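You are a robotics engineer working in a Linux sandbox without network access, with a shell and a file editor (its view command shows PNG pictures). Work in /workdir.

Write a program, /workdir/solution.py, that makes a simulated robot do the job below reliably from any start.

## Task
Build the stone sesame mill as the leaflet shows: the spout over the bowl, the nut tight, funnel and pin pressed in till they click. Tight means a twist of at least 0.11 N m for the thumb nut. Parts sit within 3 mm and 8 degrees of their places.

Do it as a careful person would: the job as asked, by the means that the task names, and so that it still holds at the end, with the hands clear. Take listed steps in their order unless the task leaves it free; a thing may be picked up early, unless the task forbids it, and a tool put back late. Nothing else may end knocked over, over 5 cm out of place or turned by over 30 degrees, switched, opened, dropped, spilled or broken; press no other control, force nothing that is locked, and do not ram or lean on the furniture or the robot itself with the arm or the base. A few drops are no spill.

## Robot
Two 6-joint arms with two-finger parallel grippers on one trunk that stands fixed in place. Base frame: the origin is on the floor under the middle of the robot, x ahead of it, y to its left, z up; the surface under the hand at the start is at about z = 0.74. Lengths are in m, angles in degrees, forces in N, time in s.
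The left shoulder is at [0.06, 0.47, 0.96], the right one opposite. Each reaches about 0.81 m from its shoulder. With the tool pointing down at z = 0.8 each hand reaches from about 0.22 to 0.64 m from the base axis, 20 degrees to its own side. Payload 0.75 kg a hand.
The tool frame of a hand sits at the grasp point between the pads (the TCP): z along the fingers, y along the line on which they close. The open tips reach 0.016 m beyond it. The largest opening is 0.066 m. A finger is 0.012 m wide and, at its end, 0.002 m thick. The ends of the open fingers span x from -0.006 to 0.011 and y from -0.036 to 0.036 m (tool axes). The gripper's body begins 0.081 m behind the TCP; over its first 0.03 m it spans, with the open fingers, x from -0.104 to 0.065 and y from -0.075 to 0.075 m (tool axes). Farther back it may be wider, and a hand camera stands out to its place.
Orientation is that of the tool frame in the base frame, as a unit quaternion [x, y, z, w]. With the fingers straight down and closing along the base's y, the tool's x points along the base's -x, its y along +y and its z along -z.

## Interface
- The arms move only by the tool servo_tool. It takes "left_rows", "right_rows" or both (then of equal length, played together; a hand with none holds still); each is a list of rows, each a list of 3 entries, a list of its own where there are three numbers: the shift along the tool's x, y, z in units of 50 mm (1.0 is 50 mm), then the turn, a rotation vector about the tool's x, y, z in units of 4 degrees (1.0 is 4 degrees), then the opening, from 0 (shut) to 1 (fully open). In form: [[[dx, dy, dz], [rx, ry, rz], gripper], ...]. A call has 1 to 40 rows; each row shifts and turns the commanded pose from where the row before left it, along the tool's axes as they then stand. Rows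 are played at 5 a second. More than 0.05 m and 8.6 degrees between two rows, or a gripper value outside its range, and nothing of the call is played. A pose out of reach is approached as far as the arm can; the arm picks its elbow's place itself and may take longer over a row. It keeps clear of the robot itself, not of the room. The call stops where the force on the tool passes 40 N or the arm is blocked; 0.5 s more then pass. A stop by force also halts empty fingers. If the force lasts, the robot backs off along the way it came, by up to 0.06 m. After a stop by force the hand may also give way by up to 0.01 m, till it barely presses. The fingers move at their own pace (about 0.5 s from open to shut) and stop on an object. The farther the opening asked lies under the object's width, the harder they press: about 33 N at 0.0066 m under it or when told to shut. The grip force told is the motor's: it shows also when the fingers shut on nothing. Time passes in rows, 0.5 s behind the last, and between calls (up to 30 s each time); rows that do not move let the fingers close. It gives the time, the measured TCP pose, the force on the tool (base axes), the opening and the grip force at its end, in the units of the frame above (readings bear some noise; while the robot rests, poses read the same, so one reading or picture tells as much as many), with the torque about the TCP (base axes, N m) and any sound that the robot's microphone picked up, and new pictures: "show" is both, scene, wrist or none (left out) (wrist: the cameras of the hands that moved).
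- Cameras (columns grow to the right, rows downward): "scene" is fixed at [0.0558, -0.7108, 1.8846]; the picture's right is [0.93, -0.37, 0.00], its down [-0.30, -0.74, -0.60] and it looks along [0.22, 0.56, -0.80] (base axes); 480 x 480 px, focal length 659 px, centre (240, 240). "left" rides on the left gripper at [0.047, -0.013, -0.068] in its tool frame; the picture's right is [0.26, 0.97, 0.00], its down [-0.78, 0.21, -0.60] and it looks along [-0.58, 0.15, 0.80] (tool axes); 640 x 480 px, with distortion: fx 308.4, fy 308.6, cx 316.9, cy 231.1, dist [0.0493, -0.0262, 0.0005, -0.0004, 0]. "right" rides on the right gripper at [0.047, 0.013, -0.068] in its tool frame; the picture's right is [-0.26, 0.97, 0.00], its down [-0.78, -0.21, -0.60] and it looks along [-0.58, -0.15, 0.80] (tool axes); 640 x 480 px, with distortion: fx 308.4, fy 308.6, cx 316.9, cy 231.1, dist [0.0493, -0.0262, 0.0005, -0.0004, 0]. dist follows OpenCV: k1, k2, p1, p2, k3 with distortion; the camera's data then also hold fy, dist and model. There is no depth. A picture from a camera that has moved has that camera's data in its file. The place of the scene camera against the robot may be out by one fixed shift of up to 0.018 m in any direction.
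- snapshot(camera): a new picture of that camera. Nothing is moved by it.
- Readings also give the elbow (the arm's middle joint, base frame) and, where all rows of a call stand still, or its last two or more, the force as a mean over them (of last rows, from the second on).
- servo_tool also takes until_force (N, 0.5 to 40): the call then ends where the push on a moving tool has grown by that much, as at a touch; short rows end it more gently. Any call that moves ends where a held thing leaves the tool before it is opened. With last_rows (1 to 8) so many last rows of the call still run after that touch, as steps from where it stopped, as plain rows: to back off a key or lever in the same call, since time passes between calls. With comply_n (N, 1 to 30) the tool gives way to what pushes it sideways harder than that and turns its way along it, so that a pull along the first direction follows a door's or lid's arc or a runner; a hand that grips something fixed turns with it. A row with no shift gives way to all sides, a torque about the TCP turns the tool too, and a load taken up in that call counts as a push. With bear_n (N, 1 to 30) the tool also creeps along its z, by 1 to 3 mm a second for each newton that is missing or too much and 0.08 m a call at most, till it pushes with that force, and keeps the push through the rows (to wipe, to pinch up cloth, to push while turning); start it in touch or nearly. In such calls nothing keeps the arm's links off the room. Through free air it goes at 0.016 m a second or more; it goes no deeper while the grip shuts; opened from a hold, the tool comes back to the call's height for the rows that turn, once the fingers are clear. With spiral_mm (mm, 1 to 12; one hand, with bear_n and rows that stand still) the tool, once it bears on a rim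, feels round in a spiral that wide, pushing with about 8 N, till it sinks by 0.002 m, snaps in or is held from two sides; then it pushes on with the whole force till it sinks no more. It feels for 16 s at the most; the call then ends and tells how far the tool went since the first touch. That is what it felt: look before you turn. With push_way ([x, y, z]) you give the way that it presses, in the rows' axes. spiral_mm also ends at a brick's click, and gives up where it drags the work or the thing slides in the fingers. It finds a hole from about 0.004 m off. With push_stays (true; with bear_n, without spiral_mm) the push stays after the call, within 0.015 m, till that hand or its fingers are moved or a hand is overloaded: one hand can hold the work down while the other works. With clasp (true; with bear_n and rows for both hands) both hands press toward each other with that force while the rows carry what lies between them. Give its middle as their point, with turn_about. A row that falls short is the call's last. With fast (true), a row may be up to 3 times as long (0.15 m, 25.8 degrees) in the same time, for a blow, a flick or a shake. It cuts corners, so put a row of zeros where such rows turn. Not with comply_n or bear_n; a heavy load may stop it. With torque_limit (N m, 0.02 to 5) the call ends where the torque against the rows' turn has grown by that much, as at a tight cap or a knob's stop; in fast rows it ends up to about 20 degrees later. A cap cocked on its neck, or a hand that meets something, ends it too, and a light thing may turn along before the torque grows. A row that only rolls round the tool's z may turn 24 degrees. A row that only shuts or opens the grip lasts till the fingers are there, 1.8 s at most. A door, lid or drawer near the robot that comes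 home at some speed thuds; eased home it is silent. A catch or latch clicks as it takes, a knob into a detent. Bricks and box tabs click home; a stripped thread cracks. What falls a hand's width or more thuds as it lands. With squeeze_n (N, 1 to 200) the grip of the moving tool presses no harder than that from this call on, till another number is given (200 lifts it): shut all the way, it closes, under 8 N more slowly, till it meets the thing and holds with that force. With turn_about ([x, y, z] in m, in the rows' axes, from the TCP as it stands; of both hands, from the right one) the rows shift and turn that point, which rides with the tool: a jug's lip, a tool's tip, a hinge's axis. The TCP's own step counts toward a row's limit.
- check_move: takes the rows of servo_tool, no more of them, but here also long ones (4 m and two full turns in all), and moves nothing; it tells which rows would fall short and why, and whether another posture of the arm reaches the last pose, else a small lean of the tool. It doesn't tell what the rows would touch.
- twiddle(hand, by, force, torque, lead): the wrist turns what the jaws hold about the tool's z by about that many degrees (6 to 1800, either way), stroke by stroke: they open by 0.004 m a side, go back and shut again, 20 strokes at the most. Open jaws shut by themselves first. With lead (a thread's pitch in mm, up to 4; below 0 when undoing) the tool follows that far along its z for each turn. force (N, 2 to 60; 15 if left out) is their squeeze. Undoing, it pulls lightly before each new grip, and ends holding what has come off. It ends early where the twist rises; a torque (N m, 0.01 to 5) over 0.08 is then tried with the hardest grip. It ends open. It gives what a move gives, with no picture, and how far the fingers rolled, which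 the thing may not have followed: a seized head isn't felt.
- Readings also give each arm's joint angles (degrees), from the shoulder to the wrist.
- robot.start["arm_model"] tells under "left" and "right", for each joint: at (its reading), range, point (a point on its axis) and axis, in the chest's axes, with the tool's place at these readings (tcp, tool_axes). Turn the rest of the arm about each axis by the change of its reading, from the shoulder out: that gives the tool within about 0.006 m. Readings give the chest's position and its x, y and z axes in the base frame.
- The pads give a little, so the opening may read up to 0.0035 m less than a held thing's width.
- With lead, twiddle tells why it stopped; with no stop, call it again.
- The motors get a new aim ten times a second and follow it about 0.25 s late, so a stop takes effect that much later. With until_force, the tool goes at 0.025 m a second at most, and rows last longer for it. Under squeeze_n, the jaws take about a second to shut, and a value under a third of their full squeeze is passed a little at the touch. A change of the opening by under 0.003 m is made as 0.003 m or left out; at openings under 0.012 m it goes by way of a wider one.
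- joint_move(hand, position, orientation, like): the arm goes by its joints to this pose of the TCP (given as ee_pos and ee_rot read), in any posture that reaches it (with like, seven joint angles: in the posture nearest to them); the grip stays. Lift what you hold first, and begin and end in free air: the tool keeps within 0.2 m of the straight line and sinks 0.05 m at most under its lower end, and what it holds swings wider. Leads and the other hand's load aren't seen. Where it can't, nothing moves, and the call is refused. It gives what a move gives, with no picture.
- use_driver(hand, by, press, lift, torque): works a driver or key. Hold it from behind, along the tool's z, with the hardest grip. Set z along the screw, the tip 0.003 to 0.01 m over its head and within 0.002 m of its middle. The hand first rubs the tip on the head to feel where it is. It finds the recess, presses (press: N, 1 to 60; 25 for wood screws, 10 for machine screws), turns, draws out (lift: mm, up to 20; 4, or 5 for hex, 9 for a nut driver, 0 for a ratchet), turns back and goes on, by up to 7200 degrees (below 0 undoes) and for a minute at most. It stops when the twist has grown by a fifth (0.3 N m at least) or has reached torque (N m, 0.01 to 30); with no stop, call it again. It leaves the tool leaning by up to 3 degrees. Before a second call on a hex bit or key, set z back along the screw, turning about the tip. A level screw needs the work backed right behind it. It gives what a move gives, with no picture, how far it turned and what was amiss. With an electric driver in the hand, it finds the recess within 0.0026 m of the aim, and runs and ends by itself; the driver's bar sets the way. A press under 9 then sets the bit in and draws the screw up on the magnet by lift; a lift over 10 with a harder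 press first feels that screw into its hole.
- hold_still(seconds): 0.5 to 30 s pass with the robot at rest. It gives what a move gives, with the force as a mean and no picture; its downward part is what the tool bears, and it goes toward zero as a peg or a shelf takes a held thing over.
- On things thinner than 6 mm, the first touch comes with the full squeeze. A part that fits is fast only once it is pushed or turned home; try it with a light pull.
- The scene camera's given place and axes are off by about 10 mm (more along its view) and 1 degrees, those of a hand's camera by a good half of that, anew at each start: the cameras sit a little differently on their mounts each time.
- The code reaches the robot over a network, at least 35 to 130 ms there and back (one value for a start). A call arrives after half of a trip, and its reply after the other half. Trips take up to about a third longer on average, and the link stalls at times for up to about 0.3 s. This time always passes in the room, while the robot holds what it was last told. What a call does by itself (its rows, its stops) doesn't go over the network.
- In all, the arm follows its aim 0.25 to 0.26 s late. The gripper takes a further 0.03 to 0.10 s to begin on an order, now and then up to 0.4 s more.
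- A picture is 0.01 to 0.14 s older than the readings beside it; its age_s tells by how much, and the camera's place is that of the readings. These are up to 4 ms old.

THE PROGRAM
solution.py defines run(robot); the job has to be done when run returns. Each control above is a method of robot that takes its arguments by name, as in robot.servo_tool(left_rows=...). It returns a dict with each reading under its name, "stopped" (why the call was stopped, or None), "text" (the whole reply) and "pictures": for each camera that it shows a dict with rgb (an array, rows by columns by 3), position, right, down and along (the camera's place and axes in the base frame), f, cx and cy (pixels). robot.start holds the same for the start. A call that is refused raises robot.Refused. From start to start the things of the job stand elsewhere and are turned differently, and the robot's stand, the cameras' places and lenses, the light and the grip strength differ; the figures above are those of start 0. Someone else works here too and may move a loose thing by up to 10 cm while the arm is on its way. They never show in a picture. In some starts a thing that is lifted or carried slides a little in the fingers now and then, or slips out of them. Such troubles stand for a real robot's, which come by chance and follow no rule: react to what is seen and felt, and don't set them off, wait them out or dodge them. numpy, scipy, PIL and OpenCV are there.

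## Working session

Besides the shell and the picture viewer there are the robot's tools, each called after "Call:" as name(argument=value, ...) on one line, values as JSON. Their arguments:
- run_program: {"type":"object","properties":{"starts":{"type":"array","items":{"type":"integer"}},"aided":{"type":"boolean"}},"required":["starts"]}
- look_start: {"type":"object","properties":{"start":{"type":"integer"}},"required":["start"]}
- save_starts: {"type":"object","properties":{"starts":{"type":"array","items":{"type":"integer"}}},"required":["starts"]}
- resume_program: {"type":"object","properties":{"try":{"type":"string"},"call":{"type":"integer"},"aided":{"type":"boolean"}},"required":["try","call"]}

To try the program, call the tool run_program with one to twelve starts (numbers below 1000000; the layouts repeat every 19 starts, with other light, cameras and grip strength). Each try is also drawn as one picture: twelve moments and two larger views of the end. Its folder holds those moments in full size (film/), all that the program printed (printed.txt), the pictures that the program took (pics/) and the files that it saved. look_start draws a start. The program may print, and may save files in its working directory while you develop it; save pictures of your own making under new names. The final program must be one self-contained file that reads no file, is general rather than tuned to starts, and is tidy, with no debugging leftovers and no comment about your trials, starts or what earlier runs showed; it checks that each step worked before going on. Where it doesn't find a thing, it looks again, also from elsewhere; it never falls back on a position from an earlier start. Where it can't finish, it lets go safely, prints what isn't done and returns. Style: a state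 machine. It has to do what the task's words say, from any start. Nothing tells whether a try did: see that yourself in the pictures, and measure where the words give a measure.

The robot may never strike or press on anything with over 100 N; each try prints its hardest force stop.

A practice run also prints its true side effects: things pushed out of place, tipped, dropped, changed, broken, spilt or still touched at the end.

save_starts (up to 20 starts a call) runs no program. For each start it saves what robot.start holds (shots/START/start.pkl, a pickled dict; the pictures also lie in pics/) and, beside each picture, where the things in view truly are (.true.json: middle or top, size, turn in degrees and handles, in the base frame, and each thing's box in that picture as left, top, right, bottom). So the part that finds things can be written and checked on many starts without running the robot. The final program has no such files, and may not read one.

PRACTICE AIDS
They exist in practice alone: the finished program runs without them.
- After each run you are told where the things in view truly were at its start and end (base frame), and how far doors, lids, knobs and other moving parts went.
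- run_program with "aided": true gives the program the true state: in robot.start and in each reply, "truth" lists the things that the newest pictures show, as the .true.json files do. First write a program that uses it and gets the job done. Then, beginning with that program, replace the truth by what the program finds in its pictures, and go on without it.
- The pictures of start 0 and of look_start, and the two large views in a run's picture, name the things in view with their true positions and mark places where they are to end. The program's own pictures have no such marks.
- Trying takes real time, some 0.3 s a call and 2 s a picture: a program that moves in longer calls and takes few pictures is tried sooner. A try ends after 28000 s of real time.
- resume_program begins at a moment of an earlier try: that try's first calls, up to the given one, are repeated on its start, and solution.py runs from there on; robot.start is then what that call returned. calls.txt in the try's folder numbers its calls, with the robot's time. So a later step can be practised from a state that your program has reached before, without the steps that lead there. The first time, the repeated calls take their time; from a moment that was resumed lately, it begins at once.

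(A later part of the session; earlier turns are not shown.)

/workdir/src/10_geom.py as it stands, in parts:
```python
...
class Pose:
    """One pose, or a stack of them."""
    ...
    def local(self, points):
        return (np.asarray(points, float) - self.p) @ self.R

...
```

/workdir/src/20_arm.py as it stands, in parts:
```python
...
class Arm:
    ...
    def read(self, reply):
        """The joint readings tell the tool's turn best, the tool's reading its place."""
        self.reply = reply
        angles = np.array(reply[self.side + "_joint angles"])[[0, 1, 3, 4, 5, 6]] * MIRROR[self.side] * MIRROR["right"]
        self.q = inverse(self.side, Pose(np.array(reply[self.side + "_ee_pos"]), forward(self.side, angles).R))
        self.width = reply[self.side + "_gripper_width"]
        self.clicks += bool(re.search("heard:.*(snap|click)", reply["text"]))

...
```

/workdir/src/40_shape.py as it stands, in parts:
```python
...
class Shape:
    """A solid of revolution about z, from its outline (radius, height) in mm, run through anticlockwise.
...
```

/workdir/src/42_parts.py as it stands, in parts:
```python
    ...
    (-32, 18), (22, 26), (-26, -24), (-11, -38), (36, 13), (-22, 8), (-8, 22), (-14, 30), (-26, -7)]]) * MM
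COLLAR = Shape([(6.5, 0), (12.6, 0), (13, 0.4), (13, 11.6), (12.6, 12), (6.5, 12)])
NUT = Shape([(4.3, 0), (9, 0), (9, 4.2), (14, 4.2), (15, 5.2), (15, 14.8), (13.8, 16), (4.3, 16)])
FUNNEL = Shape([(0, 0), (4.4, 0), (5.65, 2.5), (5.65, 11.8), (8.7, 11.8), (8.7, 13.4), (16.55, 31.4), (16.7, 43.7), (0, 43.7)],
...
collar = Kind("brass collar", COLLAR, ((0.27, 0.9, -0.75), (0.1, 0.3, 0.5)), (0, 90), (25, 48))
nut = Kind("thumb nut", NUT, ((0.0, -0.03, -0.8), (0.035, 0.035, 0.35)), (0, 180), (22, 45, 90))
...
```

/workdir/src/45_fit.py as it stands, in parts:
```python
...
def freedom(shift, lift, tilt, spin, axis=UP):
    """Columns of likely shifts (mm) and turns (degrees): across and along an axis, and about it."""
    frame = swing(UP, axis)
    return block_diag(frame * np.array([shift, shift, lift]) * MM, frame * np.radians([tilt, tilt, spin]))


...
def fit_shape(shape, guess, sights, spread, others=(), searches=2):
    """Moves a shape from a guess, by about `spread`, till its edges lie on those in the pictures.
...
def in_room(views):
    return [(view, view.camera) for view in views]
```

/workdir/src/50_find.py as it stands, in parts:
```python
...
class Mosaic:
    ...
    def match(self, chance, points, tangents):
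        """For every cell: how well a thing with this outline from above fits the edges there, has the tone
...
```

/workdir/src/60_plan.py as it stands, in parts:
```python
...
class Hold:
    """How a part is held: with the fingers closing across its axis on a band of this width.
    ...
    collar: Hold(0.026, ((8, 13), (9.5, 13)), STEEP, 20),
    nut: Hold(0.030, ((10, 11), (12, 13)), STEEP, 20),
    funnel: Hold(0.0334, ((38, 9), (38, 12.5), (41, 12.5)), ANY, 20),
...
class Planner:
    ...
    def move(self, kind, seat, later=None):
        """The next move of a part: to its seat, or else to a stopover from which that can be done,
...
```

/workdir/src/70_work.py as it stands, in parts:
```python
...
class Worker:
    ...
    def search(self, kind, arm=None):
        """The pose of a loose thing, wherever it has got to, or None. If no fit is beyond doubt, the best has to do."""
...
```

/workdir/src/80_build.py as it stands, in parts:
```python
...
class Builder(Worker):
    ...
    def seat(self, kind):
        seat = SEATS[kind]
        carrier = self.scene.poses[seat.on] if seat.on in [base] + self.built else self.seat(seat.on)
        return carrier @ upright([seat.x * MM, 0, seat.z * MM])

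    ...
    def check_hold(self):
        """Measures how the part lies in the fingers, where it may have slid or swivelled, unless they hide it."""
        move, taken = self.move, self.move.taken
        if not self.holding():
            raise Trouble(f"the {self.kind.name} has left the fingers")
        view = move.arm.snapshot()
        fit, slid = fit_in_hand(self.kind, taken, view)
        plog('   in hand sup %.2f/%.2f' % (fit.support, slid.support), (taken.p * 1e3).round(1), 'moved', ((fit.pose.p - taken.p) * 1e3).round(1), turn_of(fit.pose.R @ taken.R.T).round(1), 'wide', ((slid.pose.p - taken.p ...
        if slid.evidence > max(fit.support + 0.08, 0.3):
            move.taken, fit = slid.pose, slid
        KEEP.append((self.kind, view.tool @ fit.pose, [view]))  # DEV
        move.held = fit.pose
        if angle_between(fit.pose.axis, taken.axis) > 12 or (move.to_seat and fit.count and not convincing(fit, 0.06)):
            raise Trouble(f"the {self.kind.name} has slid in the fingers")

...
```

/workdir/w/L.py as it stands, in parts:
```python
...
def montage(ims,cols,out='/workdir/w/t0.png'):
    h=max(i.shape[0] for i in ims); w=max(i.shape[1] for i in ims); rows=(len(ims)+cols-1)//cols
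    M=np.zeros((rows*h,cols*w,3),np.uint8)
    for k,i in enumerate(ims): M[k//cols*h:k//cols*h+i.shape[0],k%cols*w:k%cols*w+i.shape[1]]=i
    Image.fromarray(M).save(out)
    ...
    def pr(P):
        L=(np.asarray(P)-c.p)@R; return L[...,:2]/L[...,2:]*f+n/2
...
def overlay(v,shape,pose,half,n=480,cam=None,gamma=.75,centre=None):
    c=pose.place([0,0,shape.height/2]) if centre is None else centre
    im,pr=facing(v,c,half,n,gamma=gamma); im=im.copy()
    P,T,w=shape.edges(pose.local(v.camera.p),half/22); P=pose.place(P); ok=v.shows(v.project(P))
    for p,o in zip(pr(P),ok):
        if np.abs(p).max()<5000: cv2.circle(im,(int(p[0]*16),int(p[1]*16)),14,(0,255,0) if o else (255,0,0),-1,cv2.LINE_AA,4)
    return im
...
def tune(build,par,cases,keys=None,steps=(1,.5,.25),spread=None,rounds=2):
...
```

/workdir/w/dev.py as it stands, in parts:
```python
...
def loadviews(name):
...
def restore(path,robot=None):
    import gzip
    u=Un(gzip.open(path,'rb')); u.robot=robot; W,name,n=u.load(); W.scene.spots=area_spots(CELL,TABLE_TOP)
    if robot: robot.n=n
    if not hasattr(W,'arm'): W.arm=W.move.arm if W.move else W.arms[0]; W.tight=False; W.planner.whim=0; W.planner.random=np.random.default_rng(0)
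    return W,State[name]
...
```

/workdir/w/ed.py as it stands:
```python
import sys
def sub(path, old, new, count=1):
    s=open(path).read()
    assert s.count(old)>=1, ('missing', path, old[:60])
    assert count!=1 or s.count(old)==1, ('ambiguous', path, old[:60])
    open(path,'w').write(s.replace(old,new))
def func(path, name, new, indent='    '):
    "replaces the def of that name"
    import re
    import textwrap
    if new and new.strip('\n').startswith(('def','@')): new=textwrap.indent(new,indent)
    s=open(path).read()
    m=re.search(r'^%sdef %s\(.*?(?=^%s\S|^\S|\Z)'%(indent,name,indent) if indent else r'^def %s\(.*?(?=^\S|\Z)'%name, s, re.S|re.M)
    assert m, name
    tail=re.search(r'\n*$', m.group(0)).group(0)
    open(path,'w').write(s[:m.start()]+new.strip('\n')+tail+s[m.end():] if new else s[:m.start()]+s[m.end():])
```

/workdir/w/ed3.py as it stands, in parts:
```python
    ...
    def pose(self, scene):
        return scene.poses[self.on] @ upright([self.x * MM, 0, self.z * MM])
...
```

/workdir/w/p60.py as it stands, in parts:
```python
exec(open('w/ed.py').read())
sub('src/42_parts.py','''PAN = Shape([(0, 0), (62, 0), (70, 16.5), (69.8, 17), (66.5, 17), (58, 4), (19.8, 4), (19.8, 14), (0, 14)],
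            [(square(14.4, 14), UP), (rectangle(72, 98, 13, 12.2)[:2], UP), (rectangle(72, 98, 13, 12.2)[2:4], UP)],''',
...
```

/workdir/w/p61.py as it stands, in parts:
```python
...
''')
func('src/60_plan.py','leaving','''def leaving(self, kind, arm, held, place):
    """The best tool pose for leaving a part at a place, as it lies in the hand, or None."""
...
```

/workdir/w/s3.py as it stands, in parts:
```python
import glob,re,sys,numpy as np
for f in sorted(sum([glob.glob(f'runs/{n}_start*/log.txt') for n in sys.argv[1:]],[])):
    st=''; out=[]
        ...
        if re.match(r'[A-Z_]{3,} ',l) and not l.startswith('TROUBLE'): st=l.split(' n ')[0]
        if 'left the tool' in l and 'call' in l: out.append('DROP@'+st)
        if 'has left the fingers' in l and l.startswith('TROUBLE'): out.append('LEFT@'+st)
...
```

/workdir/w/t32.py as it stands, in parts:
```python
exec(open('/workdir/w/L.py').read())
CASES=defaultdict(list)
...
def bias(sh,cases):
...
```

View /workdir/w/t0.png

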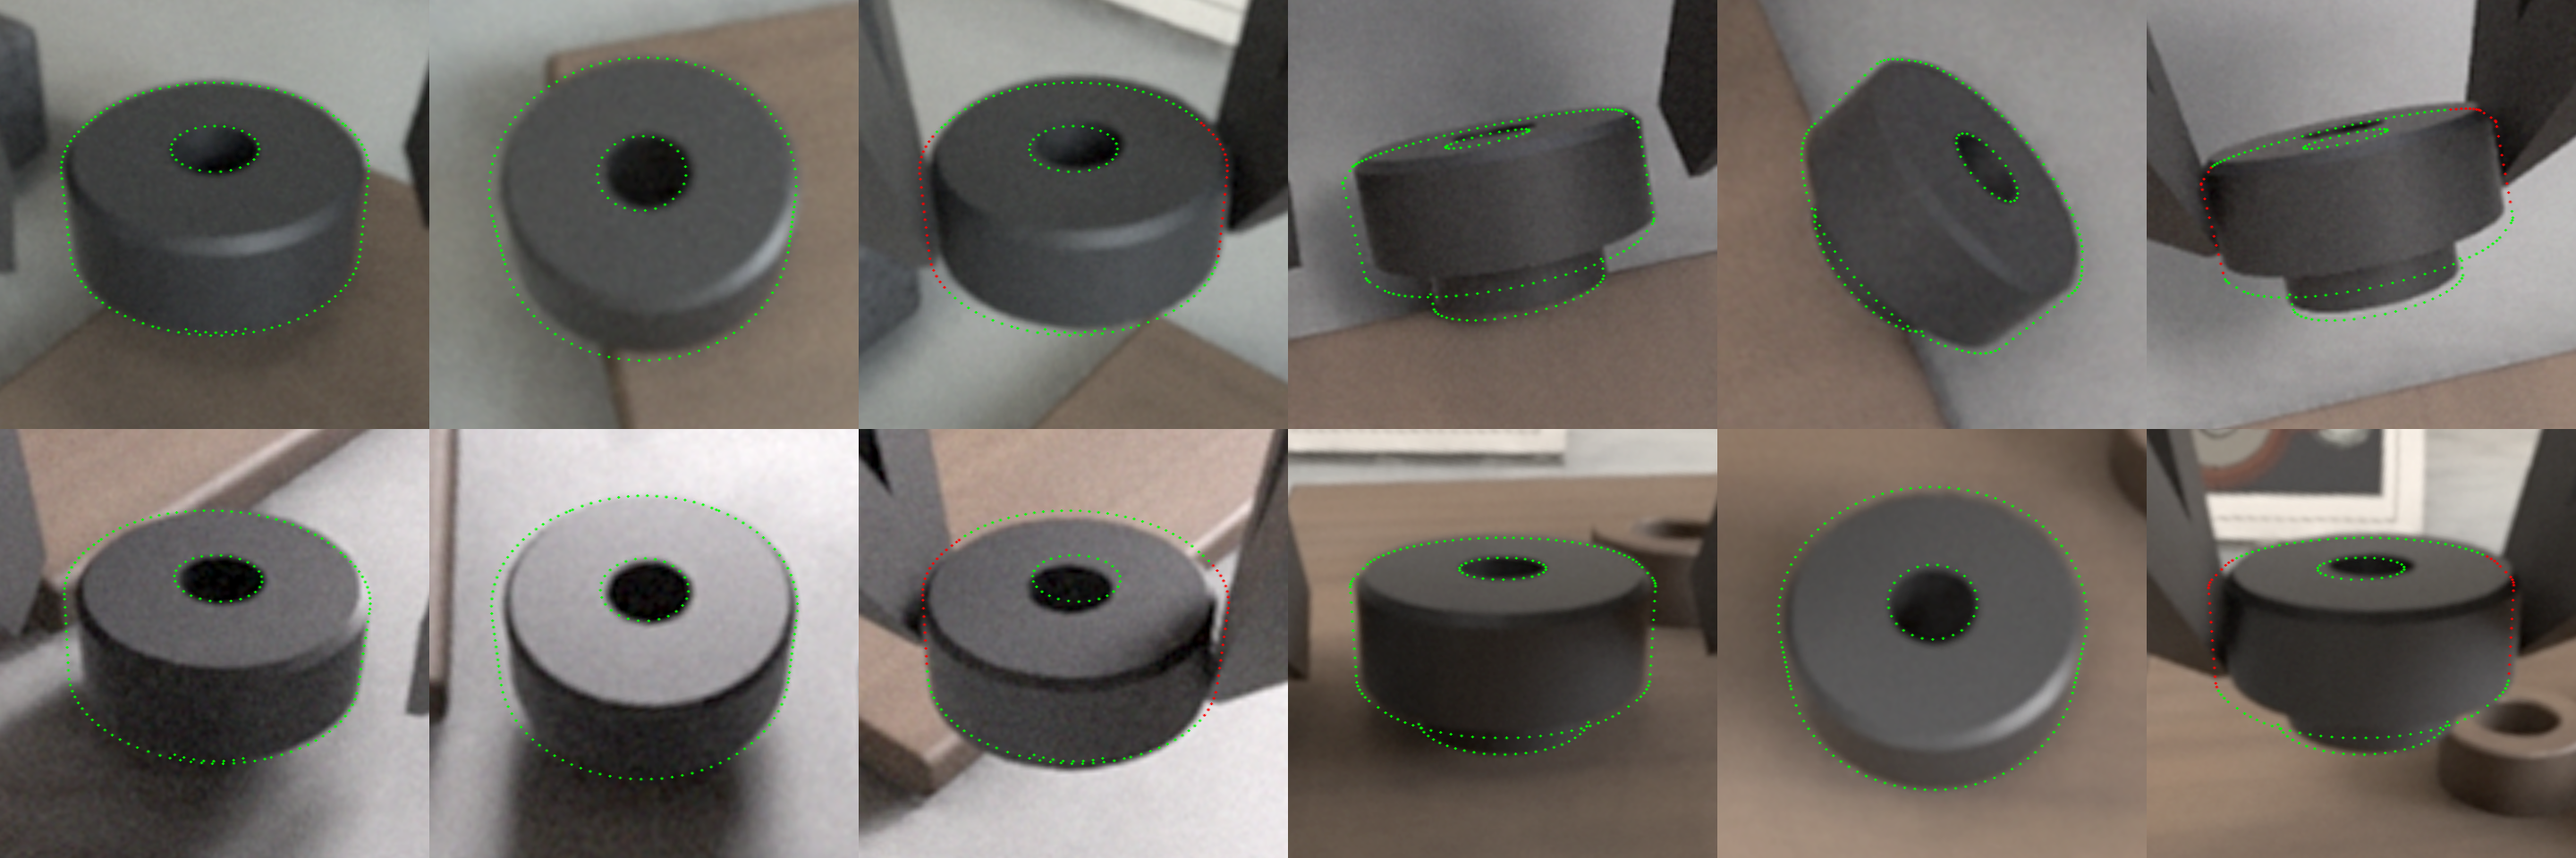

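```bash
cd /workdir; export OMP_NUM_THREADS=1; cat > w/t33.py <<'E'
import sys; sys.argv.append('x')
exec(open('/workdir/w/t32.py').read())
N=[];ON=[]
for d in sorted(glob.glob('runs/035_start*')+glob.glob('runs/034_start*')):
    arms,V,D=loadviews(d+'/v.pkl'); K=[k for k in D['keep'] if k[0]==nut.name]
    i=[n for n,k in enumerate(K) if n and len(k[2])==1 and V[k[2][0]].width<.032]
    if not i: continue
    i=i[0]; arm=V[K[i][2][0]].arm
    ins=[k for k in K[:i] if len(k[2])==2 and V[k[2][0]].arm is arm and V[k[2][0]].width>.06]
    if not ins: continue
    vs=list(dict.fromkeys(K[i-1][2]+ins[-1][2]))
    N.append([Pose(*ins[-1][1]),[V[j] for j in vs],V[K[i][2][0]],d[5:]])
print(len(N))
def build(r,r0,z0,c0,c1,h,top):
    return Shape([(h, 0), (r0, 0), (r0, z0), (r-c0, z0), (r, z0+c0), (r, top-c1), (r-c1, top), (h, top)])
par=dict(r=14.5,r0=9,z0=5,c0=.6,c1=1.1,h=4.1,top=16)
sh=build(**par)
for c in N: c[0]=fit_shape(sh,c[0],in_room(c[1]),freedom(2,2,2,1),searches=2).pose
print('old',*bias(NUT,N))
par=tune(build,par,N,keys=['r','r0','z0','c0','c1','h'],steps=(.4,.2),spread=freedom(1,1,1,.6),rounds=2)
print('new',*bias(build(**par),N))
C=CASES[collar.name]
def buildc(r,c,h,top): return Shape([(h, 0), (r-c, 0), (r, c), (r, top-c), (r-c, top), (h, top)])
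pc=tune(buildc,dict(r=13,c=.4,h=6.5,top=12),C,steps=(.3,.15),spread=freedom(1,1,1,.6),rounds=2)
print('new',*bias(buildc(**pc),C))
sh=build(**par)
montage([overlay(v,sh,c[0],.022,400) for c in N[-6:] for v in (c[1][0],c[1][-1])],6)
E
time python w/t33.py
```

```text
23
old [0.362 0.627 0.667] [-1.5 -0.2  2.2 -1.   0.1  1.1] [0.5 0.3 0.6 0.7 1.5 1.1]
start 0.601
0.599 {'r': 14.5, 'r0': 9, 'z0': 5, 'c0': 0.6, 'c1': 1.1, 'h': 4.1, 'top': 16}
0.600 {'r': 14.5, 'r0': 8.8, 'z0': 5, 'c0': 0.6, 'c1': 1.1, 'h': 4.1, 'top': 16}
new [0.597 0.641 0.748] [-0.1  0.   0.1 -0.  -0.1 -0.6] [0.2 0.1 0.3 0.6 1.7 0.5]
start 0.464
0.524 {'r': 12.7, 'c': 0.1, 'h': 6.5, 'top': 11.7}
0.525 {'r': 12.7, 'c': 0.1, 'h': 6.5, 'top': 11.7}
new [0.522 0.61  0.7  ] [ 0.2  0.  -0.4 -0.2 -0.2 -0.3] [0.2 0.1 0.4 0.5 1.1 0.3]
real	1m11.003s
user	1m9.119s
sys	0m1.377s
```

View /workdir/w/t0.png

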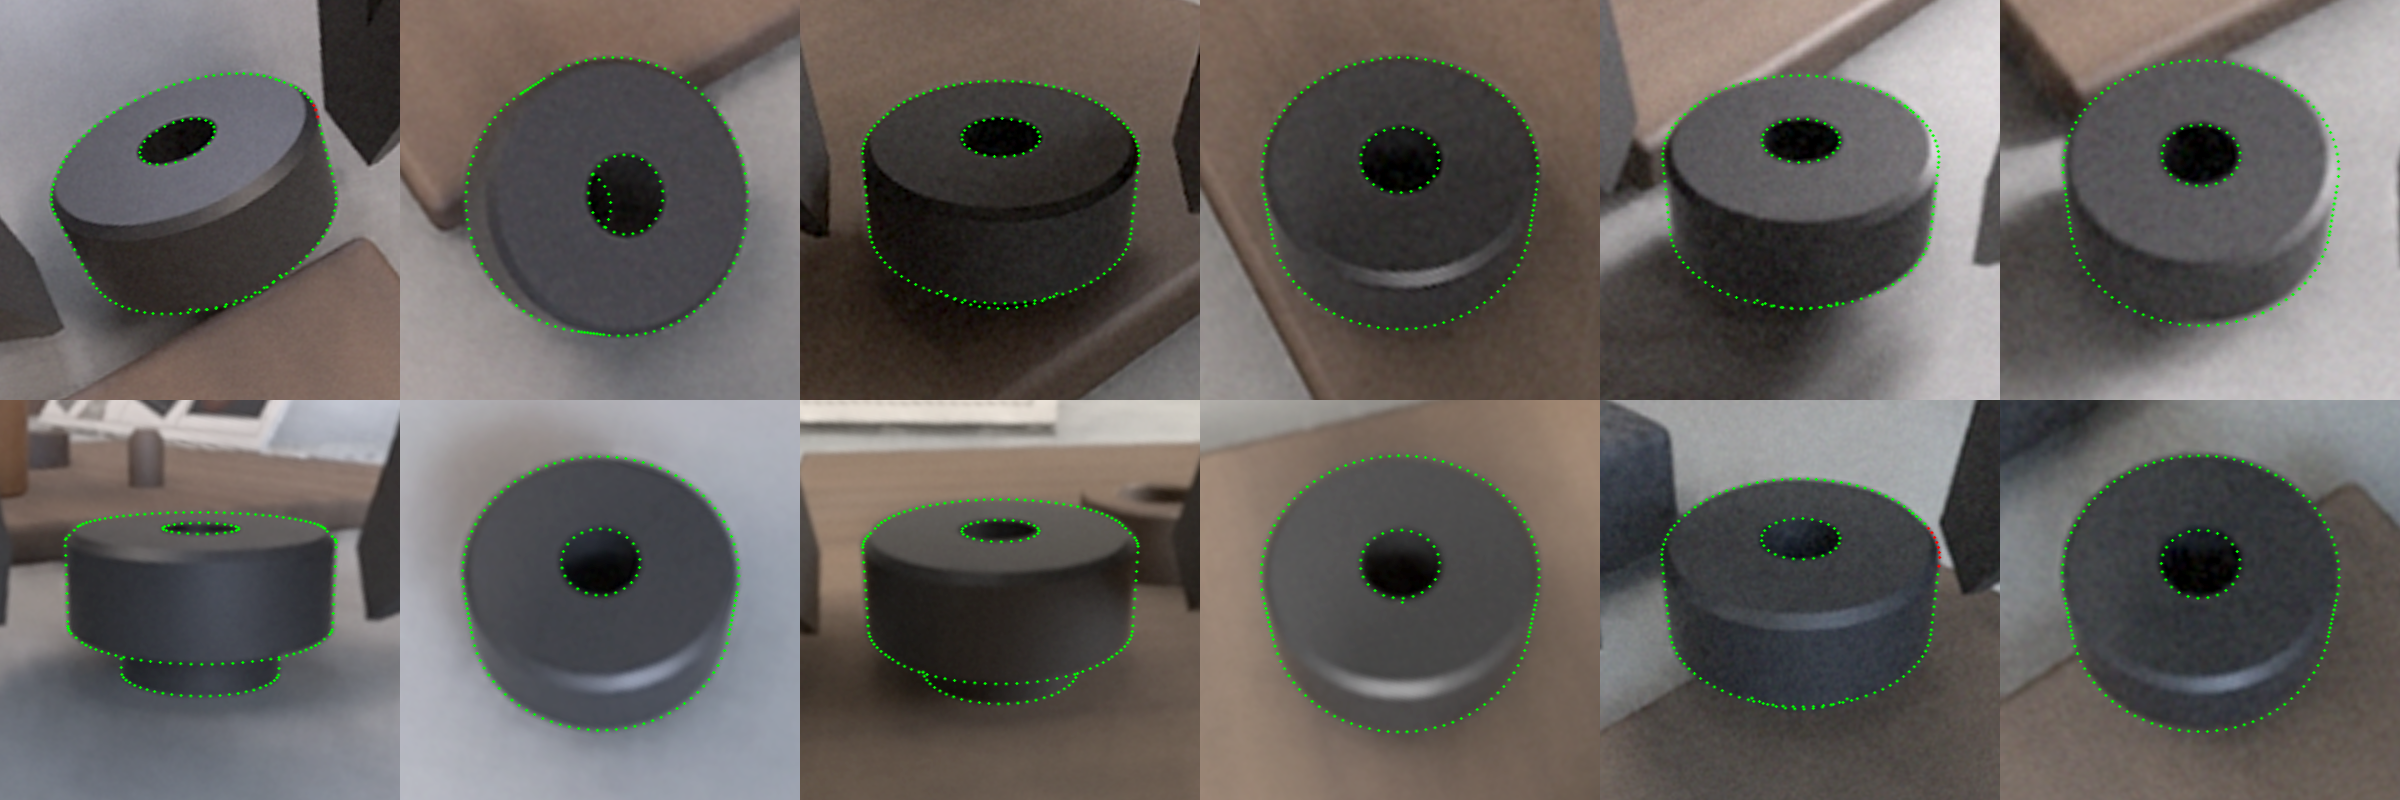

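```bash
cd /workdir; export OMP_NUM_THREADS=1; cat > w/p62.py <<'E'
exec(open('w/ed.py').read())
sub('src/42_parts.py','''COLLAR = Shape([(6.5, 0), (12.6, 0), (13, 0.4), (13, 11.6), (12.6, 12), (6.5, 12)])
NUT = Shape([(4.3, 0), (9, 0), (9, 4.2), (14, 4.2), (15, 5.2), (15, 14.8), (13.8, 16), (4.3, 16)])''',
'''COLLAR = Shape([(6.5, 0), (12.6, 0), (12.8, 0.2), (12.8, 11.6), (12.6, 11.8), (6.5, 11.8)])
NUT = Shape([(4.1, 0), (8.8, 0), (8.8, 5), (13.9, 5), (14.5, 5.6), (14.5, 14.9), (13.4, 16), (4.1, 16)])''')
sub('src/60_plan.py','nut: Hold(0.030,','nut: Hold(0.0295,')
E
python w/p62.py; cat > w/t34.py <<'E'
exec(open('/workdir/w/L.py').read())
import re
for d in sorted(glob.glob('runs/035_start*')+glob.glob('runs/034_start7[0-5]')):
    ck=glob.glob(d+'/ck/*_TIGHTEN_thumb.pkl')
    if not ck: continue
    W,_=restore(sorted(ck)[0]); seat=W.seat(nut)
    arms,V,D=loadviews(d+'/v.pkl'); K=[k for k in D['keep'] if k[0]==nut.name]
    i=[n for n,k in enumerate(K) if n and len(k[2])==1 and V[k[2][0]].width<.032][-1]
    def h(k,sh=NUT):
        f=fit_shape(sh,Pose(*k[1]),in_room([V[j] for j in k[2]]),freedom(1,2,.1,.1),searches=2); return (f.pose.p-seat.p)*1e3
    v=V[K[i][2][0]]; old=Pose(*K[i][1]); new=fit_shape(NUT,old,in_room([v]),freedom(1.5,1.5,1,1),searches=2).pose
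    log=open(d+'/log.txt').read(); pr=re.findall(r'probe \S+ \S+ h (\S+)',log[log.index('ENTER thumb'):log.index('TIGHTEN')])
    print(d[5:],pr[-3:],'held dz %.1f'%((new.p-old.p)[2]*1e3),'start',[round(h(k)[2],1) for k in K[i+1:i+4]],'end',[round(h(k)[2],1) for k in K[-5:-3]],'verify',h(K[-1]).round(1))
E
python w/t34.py
```

```text
034_start70 ['8.3'] held dz 0.4 start [np.float64(8.5), np.float64(8.5), np.float64(8.4)] end [np.float64(1.5), np.float64(1.5)] verify [-0.1  0.4  1. ]
034_start71 ['8.7'] held dz 0.3 start [np.float64(8.4), np.float64(8.4), np.float64(8.1)] end [np.float64(2.1), np.float64(1.9)] verify [-0.2  0.8  1.2]
034_start73 ['8.8'] held dz 0.4 start [np.float64(9.0), np.float64(9.2), np.float64(8.6)] end [np.float64(1.9), np.float64(1.6)] verify [-0.5  0.7  1.6]
034_start74 ['8.7'] held dz 0.5 start [np.float64(8.5), np.float64(9.0), np.float64(8.5)] end [np.float64(2.1), np.float64(1.7)] verify [-0.1  0.1  1.5]
034_start75 ['9.1'] held dz 0.3 start [np.float64(8.8), np.float64(9.0), np.float64(8.9)] end [np.float64(2.1), np.float64(1.6)] verify [-0.2 -0.5  1.8]
035_start72 ['12.2', '12.2', '10.1'] held dz 1.3 start [np.float64(8.6), np.float64(9.0), np.float64(8.6)] end [np.float64(1.6), np.float64(1.4)] verify [-0.7 -0.1  1.1]
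035_start76 ['8.5'] held dz 0.5 start [np.float64(8.6), np.float64(8.6), np.float64(8.2)] end [np.float64(1.9), np.float64(1.5)] verify [-1.1  0.9  1.6]
035_start82 ['11.7', '12.3', '7.1'] held dz 1.3 start [np.float64(8.9), np.float64(8.9), np.float64(8.4)] end [np.float64(1.8), np.float64(1.5)] verify [-0.3  0.2  1.6]
035_start83 ['8.8'] held dz 0.3 start [np.float64(8.7), np.float64(8.8), np.float64(8.3)] end [np.float64(2.2), np.float64(1.8)] verify [-0.5  0.   1.8]
035_start84 ['12.3', '10.4', '7.3'] held dz 1.3 start [np.float64(8.7), np.float64(8.8), np.float64(8.4)] end [np.float64(1.7), np.float64(1.7)] verify [0.4 0.2 1.3]
035_start85 ['12.9', '12.5', '7.9'] held dz 1.1 start [np.float64(9.3), np.float64(9.4), np.float64(9.3)] end [np.float64(2.3), np.float64(2.1)] verify [0.3 0.1 2. ]
035_start86 ['13.1', '13.1', '8.0'] held dz 1.2 start [np.float64(8.5), np.float64(8.7), np.float64(8.1)] end [np.float64(1.1), np.float64(1.1)] verify [-0.2  0.1  1.3]
035_start87 ['12.4', '8.8'] held dz 1.4 start [np.float64(8.6), np.float64(8.8), np.float64(8.6)] end [np.float64(2.0), np.float64(1.7)] verify [-0.9  0.2  1.7]
035_start88 ['11.1', '11.8', '6.5'] held dz 2.1 start [np.float64(8.0), np.float64(8.5), np.float64(8.0)] end [np.float64(2.3), np.float64(1.7)] verify [-0.3  0.7  1.3]
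035_start89 ['8.4'] held dz 0.2 start [np.float64(9.2), np.float64(9.3), np.float64(8.7)] end [np.float64(2.5), np.float64(2.0)] verify [-1.2  0.6  1.6]
035_start90 ['8.0'] held dz 0.2 start [np.float64(8.0), np.float64(8.5), np.float64(7.9)] end [np.float64(1.2), np.float64(1.0)] verify [-0.3 -0.3  1.4]
035_start91 ['7.3'] held dz 1.4 start [np.float64(8.9), np.float64(8.7), np.float64(8.5)] end [np.float64(1.3), np.float64(1.4)] verify [-0.3 -0.4  1.3]
```

```bash
cd /workdir; export OMP_NUM_THREADS=1; cat > w/s4.py <<'E'
import glob,re,sys,numpy as np,collections
S=collections.defaultdict(list)
for f in sorted(sum([glob.glob(f'runs/{n}_start*/log.txt') for n in sys.argv[1:]],[])):
    st='';best=None
    for l in open(f):
        if re.match(r'[A-Z_]{3,} ',l):
            if best: S[st].append(best); best=None
            st=l.split(' n ')[0]
        m=re.match(r'\s+refit (.*) sup ([\d.]+) n \d+ moved \[(.*?)\] \[(.*?)\]',l)
        if m and st=='VERIFY '+m[1]:
            r=[float(m[2])]+[float(x) for x in m[3].split()]+[float(x) for x in m[4].split()]
            if not best or r[0]>best[0]: best=r
for k,v in S.items():
    v=np.array(v); print('%-24s'%k,len(v),'sup',np.percentile(v[:,0],[0,50]).round(2),'dz',np.percentile(v[:,3],[0,50,100]).round(1),'dxy',np.percentile(np.hypot(v[:,1],v[:,2]),[50,90,100]).round(1),'tilt',np.percentile(np.hypot(v[:,4],v[:,5]),[50,100]).round(1))
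E
python w/s4.py 035; grep -B14 -A3 "TROUBLE the bowl" runs/035_start82/log.txt | cut -c1-190; grep -B12 -A12 "TROUBLE the funnel" runs/035_start84/log.txt | cut -c1-170
```

```text
VERIFY bowl              13 sup [0.36 0.45] dz [-1.1 -0.2  1.2] dxy [1.  1.5 2.1] tilt [0.3 3.5]
VERIFY catch pan         12 sup [0.3  0.46] dz [-0.2  0.   0.2] dxy [0.3 0.4 0.8] tilt [0.2 0.5]
VERIFY furrowed stone    12 sup [0.4  0.45] dz [0.4 0.9 1.6] dxy [0.4 0.8 0.8] tilt [0.8 1.5]
VERIFY runner stone      18 sup [0.37 0.46] dz [-0.4 -0.   1. ] dxy [0.3 0.6 0.7] tilt [0.3 0.6]
VERIFY brass collar      12 sup [0.34 0.45] dz [-0.3 -0.2  0.3] dxy [0.6 0.7 0.8] tilt [0.4 1.1]
VERIFY thumb nut         12 sup [0.33 0.41] dz [0.6 1.1 2. ] dxy [0.7 0.9 1.2] tilt [1.4 2.1]
VERIFY funnel            12 sup [0.42 0.44] dz [-0.1  0.5  1.1] dxy [3.6 4.4 4.8] tilt [0.6 1. ]
VERIFY handle pin        13 sup [0.31 0.56] dz [0.4 0.5 1. ] dxy [0.6 4.3 4.4] tilt [1.1 2.1]
VERIFY wooden grip       12 sup [0.52 0.57] dz [-0.1  0.1  0.6] dxy [0.8 5.  5.5] tilt [1.2 3.4]
   refit base sup 0.39 n 139 moved [-2.3  2.  -0.9] [-0.   0.  -0.3]
ENTER bowl n 75 t 241
      down 14 lag [ 0.9 -0.2  0.5] dq [-0.12  0.15 -0.44  0.05  0.48 -0.26] F [2.3, 1.5, 3.1] M [-0.19, 0.2, 0.21] w 54.8 n 76
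      down 0 lag [-1.  -1.5 -2.2] dq [-0.11 -0.06  0.51  0.56 -0.14 -0.66] F [-4.1, -2.6, 5.3] M [-0.21, 0.26, 0.2] w 54.8 n 77
      down 14 lag [ 1.1 -1.4  0.6] dq [-0.1  -0.17  0.28 -0.1  -0.35 -0.27] F [-0.2, 0.0, 5.1] M [-0.22, 0.24, 0.2] w 54.8 n 79
      down 0 lag [ 0.3 -1.3 -1.9] dq [-0.1   0.13  0.07  0.01 -0.01  0.41] F [-3.0, -2.1, 3.2] M [-0.2, 0.24, 0.15] w 54.8 n 80
      probe 0 0 h 0.2 lag [1.3 0.7 3.2] dq [-0.01 -0.   -0.68 -0.7   0.61  0.78] F [-5.7, -5.0, 8.6] M [-0.17, 0.21, 0.17] w 54.8 n 81
LOWER bowl n 81 t 248
RELEASE bowl n 81 t 248
      eased lag [1.4 0.8 1. ] dq [-0.    0.23 -0.65 -0.37  0.29  0.41] F [-12.5, -8.5, 3.2] M [0.07, -0.35, -0.16] w 54.8 n 82
VERIFY bowl n 84 t 251
   refit base sup 0.44 n 63 moved [ 0.1  0.  -0.2] [-0.   0.1  0.1]
   refit bowl sup 0.39 n 351 moved [-1.2 -1.7  1.2] [-2.4  2.5 -0. ]
   TRUTH base [0.505, -0.018, 0.826] -14.0 0 | sesame bowl [109.  -1.  40.] yaw -154 tilt 4
TROUBLE the bowl isn't in its place
RECOVER bowl n 89 t 255
CHOOSE bowl n 89 t 255
FIND_MILL bowl n 89 t 255
      down 14 lag [0.2 2.1 3.2] dq [ 0.2   0.25 -0.79 -0.34  0.4   0.29] F [1.7, 2.0, 4.9] M [-0.1, 0.16, -0.3] w 31.8 n 580
      down 0 lag [-1.1  0.9 -0.2] dq [ 0.13 -0.12  0.33 -0.22 -0.14  0.41] F [-0.2, 1.3, 4.0] M [-0.07, 0.15, -0.35] w 31.8 n 581
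      down 14 lag [-0.1  0.2  0.4] dq [ 0.05 -0.03  0.12 -0.31 -0.03  0.14] F [2.9, 3.3, 4.1] M [-0.07, 0.15, -0.31] w 31.8 n 583
      down 0 lag [-0.   0.2  0.2] dq [ 0.04 -0.01  0.11 -0.31 -0.03  0.31] F [-0.4, 1.4, 3.4] M [-0.09, 0.13, -0.28] w 31.8 n 584
      probe 0 0 h 1.5 lag [-0.2  0.1 -2.5] dq [-0.03  0.3  -0.35  0.54  0.12 -0.34] F [0.6, 3.1, 4.1] M [-0.09, 0.13, -0.3] w 31.8 n 585
LOWER funnel n 585 t 1237
      h 1.6 stuck 1 lag [0.2 0.6 1.5] dq [ 0.05 -0.02 -0.16 -0.14  0.08 -0.4 ] F [1.9, 4.9, 4.7] M [-0.13, 0.2, -0.35] w 31.8 n 586
RELEASE funnel n 586 t 1239
      eased lag [0.3 0.6 0.9] dq [ 0.06  0.07 -0.15 -0.29  0.05 -0.19] F [-0.8, 0.9, 4.9] M [-0.13, 0.19, -0.33] w 31.8 n 587
PRESS funnel n 589 t 1244
   pressing right lean 60 [ 26.  55.  56.  68.  47. -89.]
   refit funnel sup 0.00 n 0 moved [0. 0. 0.] [0. 0. 0.]
TROUBLE the funnel isn't where it was
RECOVER funnel n 591 t 1249
CHOOSE funnel n 591 t 1249
FIND_MILL funnel n 591 t 1249
   refit base sup 0.38 n 95 moved [ 0.  -0.2 -0.9] [-0.   0.  -0.5]
CHOOSE funnel n 642 t 1334
LOCATE funnel n 642 t 1334
   on seat sup 0.47 [-0.2 -0.5  1.4] tilt 0.5
PRESS funnel n 647 t 1343
   pressing right lean 55 [ 27.  56.  53.  59.  48. -81.]
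   refit funnel sup 0.49 n 45 moved [-0.4 -0.2  0.8] [-0.  0.  0.]
      down 14 lag [1.1 0.4 6.7] dq [-0.06 -0.41 -0.21  0.34  0.02 -0.27] F [2.6, 0.8, 4.3] M [-0.15, 0.15, 0.31] w 15.5 n 650
      down 0 lag [0.8 0.1 3.1] dq [-0.13 -0.05 -0.24  0.46  0.28 -0.55] F [2.9, 1.6, 4.6] M [-0.07, 0.14, 0.34] w 15.5 n 651
```

```bash
cd /workdir; awk '/^PLAN handle/{p=1} /^VERIFY handle/{p=0} p' runs/035_start72/log.txt | grep -v "down \|refit" | cut -c1-190 | head -40
```

```text
PLAN handle pin n 912 t 1779
   move 5.4 right True lean 90 [-14.5   0.   31. ]
AIM handle pin n 912 t 1780
   runner turned by 1.4
PICK handle pin n 916 t 1786
      shut lag [-1.7 -1.1 -1.7] dq [-0.02  0.12  0.22 -0.25 -0.02  0.35] F [-4.1, -1.3, 5.0] M [-0.1, 0.05, 0.11] w 8.8 n 927
   in hand sup 0.54/0.59 [-33.2   0.2  12.8] moved [-1.7  0.3 -0.3] [-0.   0.3  0. ] wide [-0.5  0.1 -9.4] [ -0.1 -11.7   0.1] w 8.8 n 16 16
CARRY handle pin n 929 t 1799
      over lag [-1.8  3.4  0.5] dq [ 0.13 -0.11 -0.06 -0.65 -0.57  1.05] F [-5.6, -6.0, 4.7] M [-0.05, 0.3, -0.02] w 8.8 n 931
   in hand sup 0.63/0.81 [-33.2   0.2  12.8] moved [-0.2  0.2 -0.2] [ 0.  -0.1  0. ] wide [ 0.2  0.2 -4.3] [-0.  -4.3  0.1] w 8.8 n 18 18
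ENTER handle pin n 933 t 1809
      probe 0 0 h 11.1 lag [-0.2  2.3  5.5] dq [ 0.1  -0.32 -0.25 -0.22  0.14  0.04] F [-5.6, -7.5, 10.2] M [-0.09, 0.3, 0.04] w 8.8 n 936
   in hand sup 0.45/0.56 [-33.2   0.2  12.8] moved [-0.   0.2 -0.2] [-0.  -0.1  0. ] wide [ 0.5  0.6 -5.5] [ 0.5 -6.1 -0.4] w 8.8 n 18 19
      probe 0 0 h 11.2 lag [0.9 1.7 5.5] dq [ 0.02 -0.15 -0.41 -0.21  0.41  0.  ] F [-6.1, -7.3, 10.4] M [-0.09, 0.24, -0.04] w 8.8 n 941
   in hand sup 0.45/0.64 [-33.2   0.2  12.8] moved [-0.4 -1.6  0.1] [-0.  -0.1 -0. ] wide [  3.9   0.2 -18.2] [  0.  -23.9  -0.1] w 8.8 n 19 19
      probe 1 0 h 10.9 lag [1.4 1.1 5.3] dq [-0.04 -0.46 -0.31  0.2  -0.34 -0.62] F [-4.9, -5.4, 10.1] M [-0.11, 0.22, -0.05] w 8.8 n 949
   in hand sup 0.55/0.58 [-33.2   0.2  12.8] moved [ 0.  -0.  -0.1] [-0.  -0.3  0.3] wide [-0.3 -1.5  4.5] [ 0.1  5.2 -0. ] w 8.8 n 18 20
      probe -1 0 h 10.9 lag [0.3 1.  5.2] dq [-0.05 -0.43 -0.03 -0.37  0.08  0.43] F [-5.0, -7.0, 10.8] M [-0.07, 0.26, 0.0] w 8.8 n 954
   in hand sup 0.45/0.56 [-33.2   0.2  12.8] moved [-0.1 -1.4 -0. ] [ 0.  0. -0.] wide [  7.9  -0.1 -24.4] [ -0.3 -34.3  -0.1] w 8.8 n 19 19
      probe 0 1 h 7.5 lag [ 1.3 -0.5  1.9] dq [-0.16 -0.19 -0.06 -0.05 -0.12  0.18] F [-2.1, -4.6, 7.8] M [-0.04, 0.24, -0.03] w 8.7 n 962
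LOWER handle pin n 962 t 1861
      h 7.2 stuck 1 lag [ 1.  -0.7  5. ] dq [-0.12 -0.27  0.02 -0.29  0.63  0.33] F [-4.4, -7.2, 8.9] M [-0.13, 0.12, 0.21] w 8.7 n 963
PUSH handle pin n 963 t 1863
      push 4 sunk 0.2 lag [ 1.4 -0.6 -2. ] dq [-0.22  0.28 -0.12 -0.28 -0.05  0.7 ] F [6.4, 7.3, -3.2] M [0.12, -0.4, -0.09] w 8.8 n 964
      push 8 sunk 2.2 lag [ 1.7 -0.9 -1.9] dq [-0.31 -0.01 -0.02 -0.21 -0.73  0.31] F [-2.6, -4.1, 13.3] M [0.12, -0.17, -0.14] w 8.8 n 965
   call 966 servo_tool ['heard: snap']
      push 11 sunk 4.1 lag [ 1.2 -0.9 -4.4] dq [-0.19  0.06 -0.01  0.28 -1.1  -0.25] F [-2.2, -4.7, 14.4] M [0.11, -0.36, 0.07] w 8.7 n 966
      pushed h -1.6 lag [ 1.2 -0.9 -4.4] dq [-0.19  0.06 -0.01  0.28 -1.1  -0.25] F [-2.2, -4.7, 14.4] M [0.11, -0.36, 0.07] w 8.7 n 966
RELEASE handle pin n 966 t 1868
      eased lag [ 0.5 -0.5  1.1] dq [-0.04  0.   -0.02 -0.01  0.3   0.1 ] F [-4.2, -4.7, 5.5] M [-0.03, 0.07, -0.11] w 8.7 n 967
```

```bash
cd /workdir; export OMP_NUM_THREADS=1; cat > w/s5.py <<'E'
exec(open('/workdir/w/L.py').read())
import re
for f in sorted(sum([glob.glob(f'runs/{n}_start*/log.txt') for n in sys.argv[1:]],[])):
    st='';L=open(f).read().split('\n'); d=os.path.dirname(f)
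    for i,l in enumerate(L):
        if re.match(r'[A-Z_]{3,} ',l) and not l.startswith('TROUBLE'): st=l.split(' n ')[0]
        if l.startswith('TROUBLE') and ('left the tool' in l or 'has left the fingers' in l):
            n=re.search(r' n (\d+)',L[i+1])[1]; ck=glob.glob(f'{d}/ck/{n}_RECOVER*'); s=''
            try:
                W,_=restore(ck[0]); p=W.arm.pose@W.move.held; o=W.scene.poses[W.kind]
                s='at base %s from origin %s seat %d'%((W.scene.poses[base].local(p.p)*1e3).round(0),((p.p-o.p)*1e3).round(0),W.move.to_seat)
            except Exception as e: s=repr(e)[:40]
            nxt=[x[8:40] for x in L[i+1:] if x.startswith('TROUBLE')][:1]
            print(d[5:],st,re.search(r'row \d+',l)[0] if 'row' in l else '',s,nxt)
E
python w/s5.py 028 029 030 033 034 035; ls -d runs/0{28,29,30,33,34,35}_* | wc -l
```

```text
028_start0 TIGHTEN thumb nut row 22 AttributeError("'NoneType' object has no ["the thumb nut isn't on the spind"]
028_start1 CARRY catch pan row 15 at base [-260. -116.   46.] from origin [12. 21. 39.] seat 0 []
028_start2 CARRY furrowed stone row 8 at base [-328.   76.   91.] from origin [ 11. -32.  84.] seat 1 ["the thumb nut isn't on the spind"]
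028_start5 PICK catch pan row 7 at base [-227. -219.   45.] from origin [ 3. -0. 38.] seat 1 ["the thumb nut isn't on the spind"]
028_start6 LOWER handle pin row 15 at base [ 37.   3. 114.] from origin [ 58. 267.  96.] seat 1 ['the right arm was stopped: stopp']
029_start28 CARRY catch pan row 9 at base [-188.   11.  139.] from origin [  92. -102.  132.] seat 1 ["the catch pan isn't where it was"]
030_start42 CARRY furrowed stone row 5 at base [-394.  123.   74.] from origin [ 11. -34.  68.] seat 1 ['the right arm was stopped: stopp']
030_start42 CARRY handle pin row 16 at base [242.  30.  44.] from origin [ 58. -20.  24.] seat 1 []
030_start43 CARRY furrowed stone row 18 at base [-104.  -18.  186.] from origin [  67. -308.  182.] seat 1 ['no grasp takes the furrowed ston']
033_start50 CARRY handle pin row 11 at base [ 77.   6. 135.] from origin [ 38. 163. 117.] seat 0 ['no grasp takes the handle pin to']
033_start59 CARRY catch pan row 9 at base [-214.  -39.  124.] from origin [ 61. -75. 118.] seat 1 ['the catch pan has slid in the fi']
033_start59 CARRY handle pin row 10 at base [ 57.  32. 133.] from origin [ 47. 301. 114.] seat 0 ["the handle pin isn't found"]
034_start72 CARRY catch pan row 13 at base [-39.  -0. 248.] from origin [ 133. -168.  242.] seat 0 ["the catch pan isn't found"]
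035_start87 PICK funnel row 7 at base [ 33. 400.  45.] from origin [-2. -1. 31.] seat 1 []
70
```

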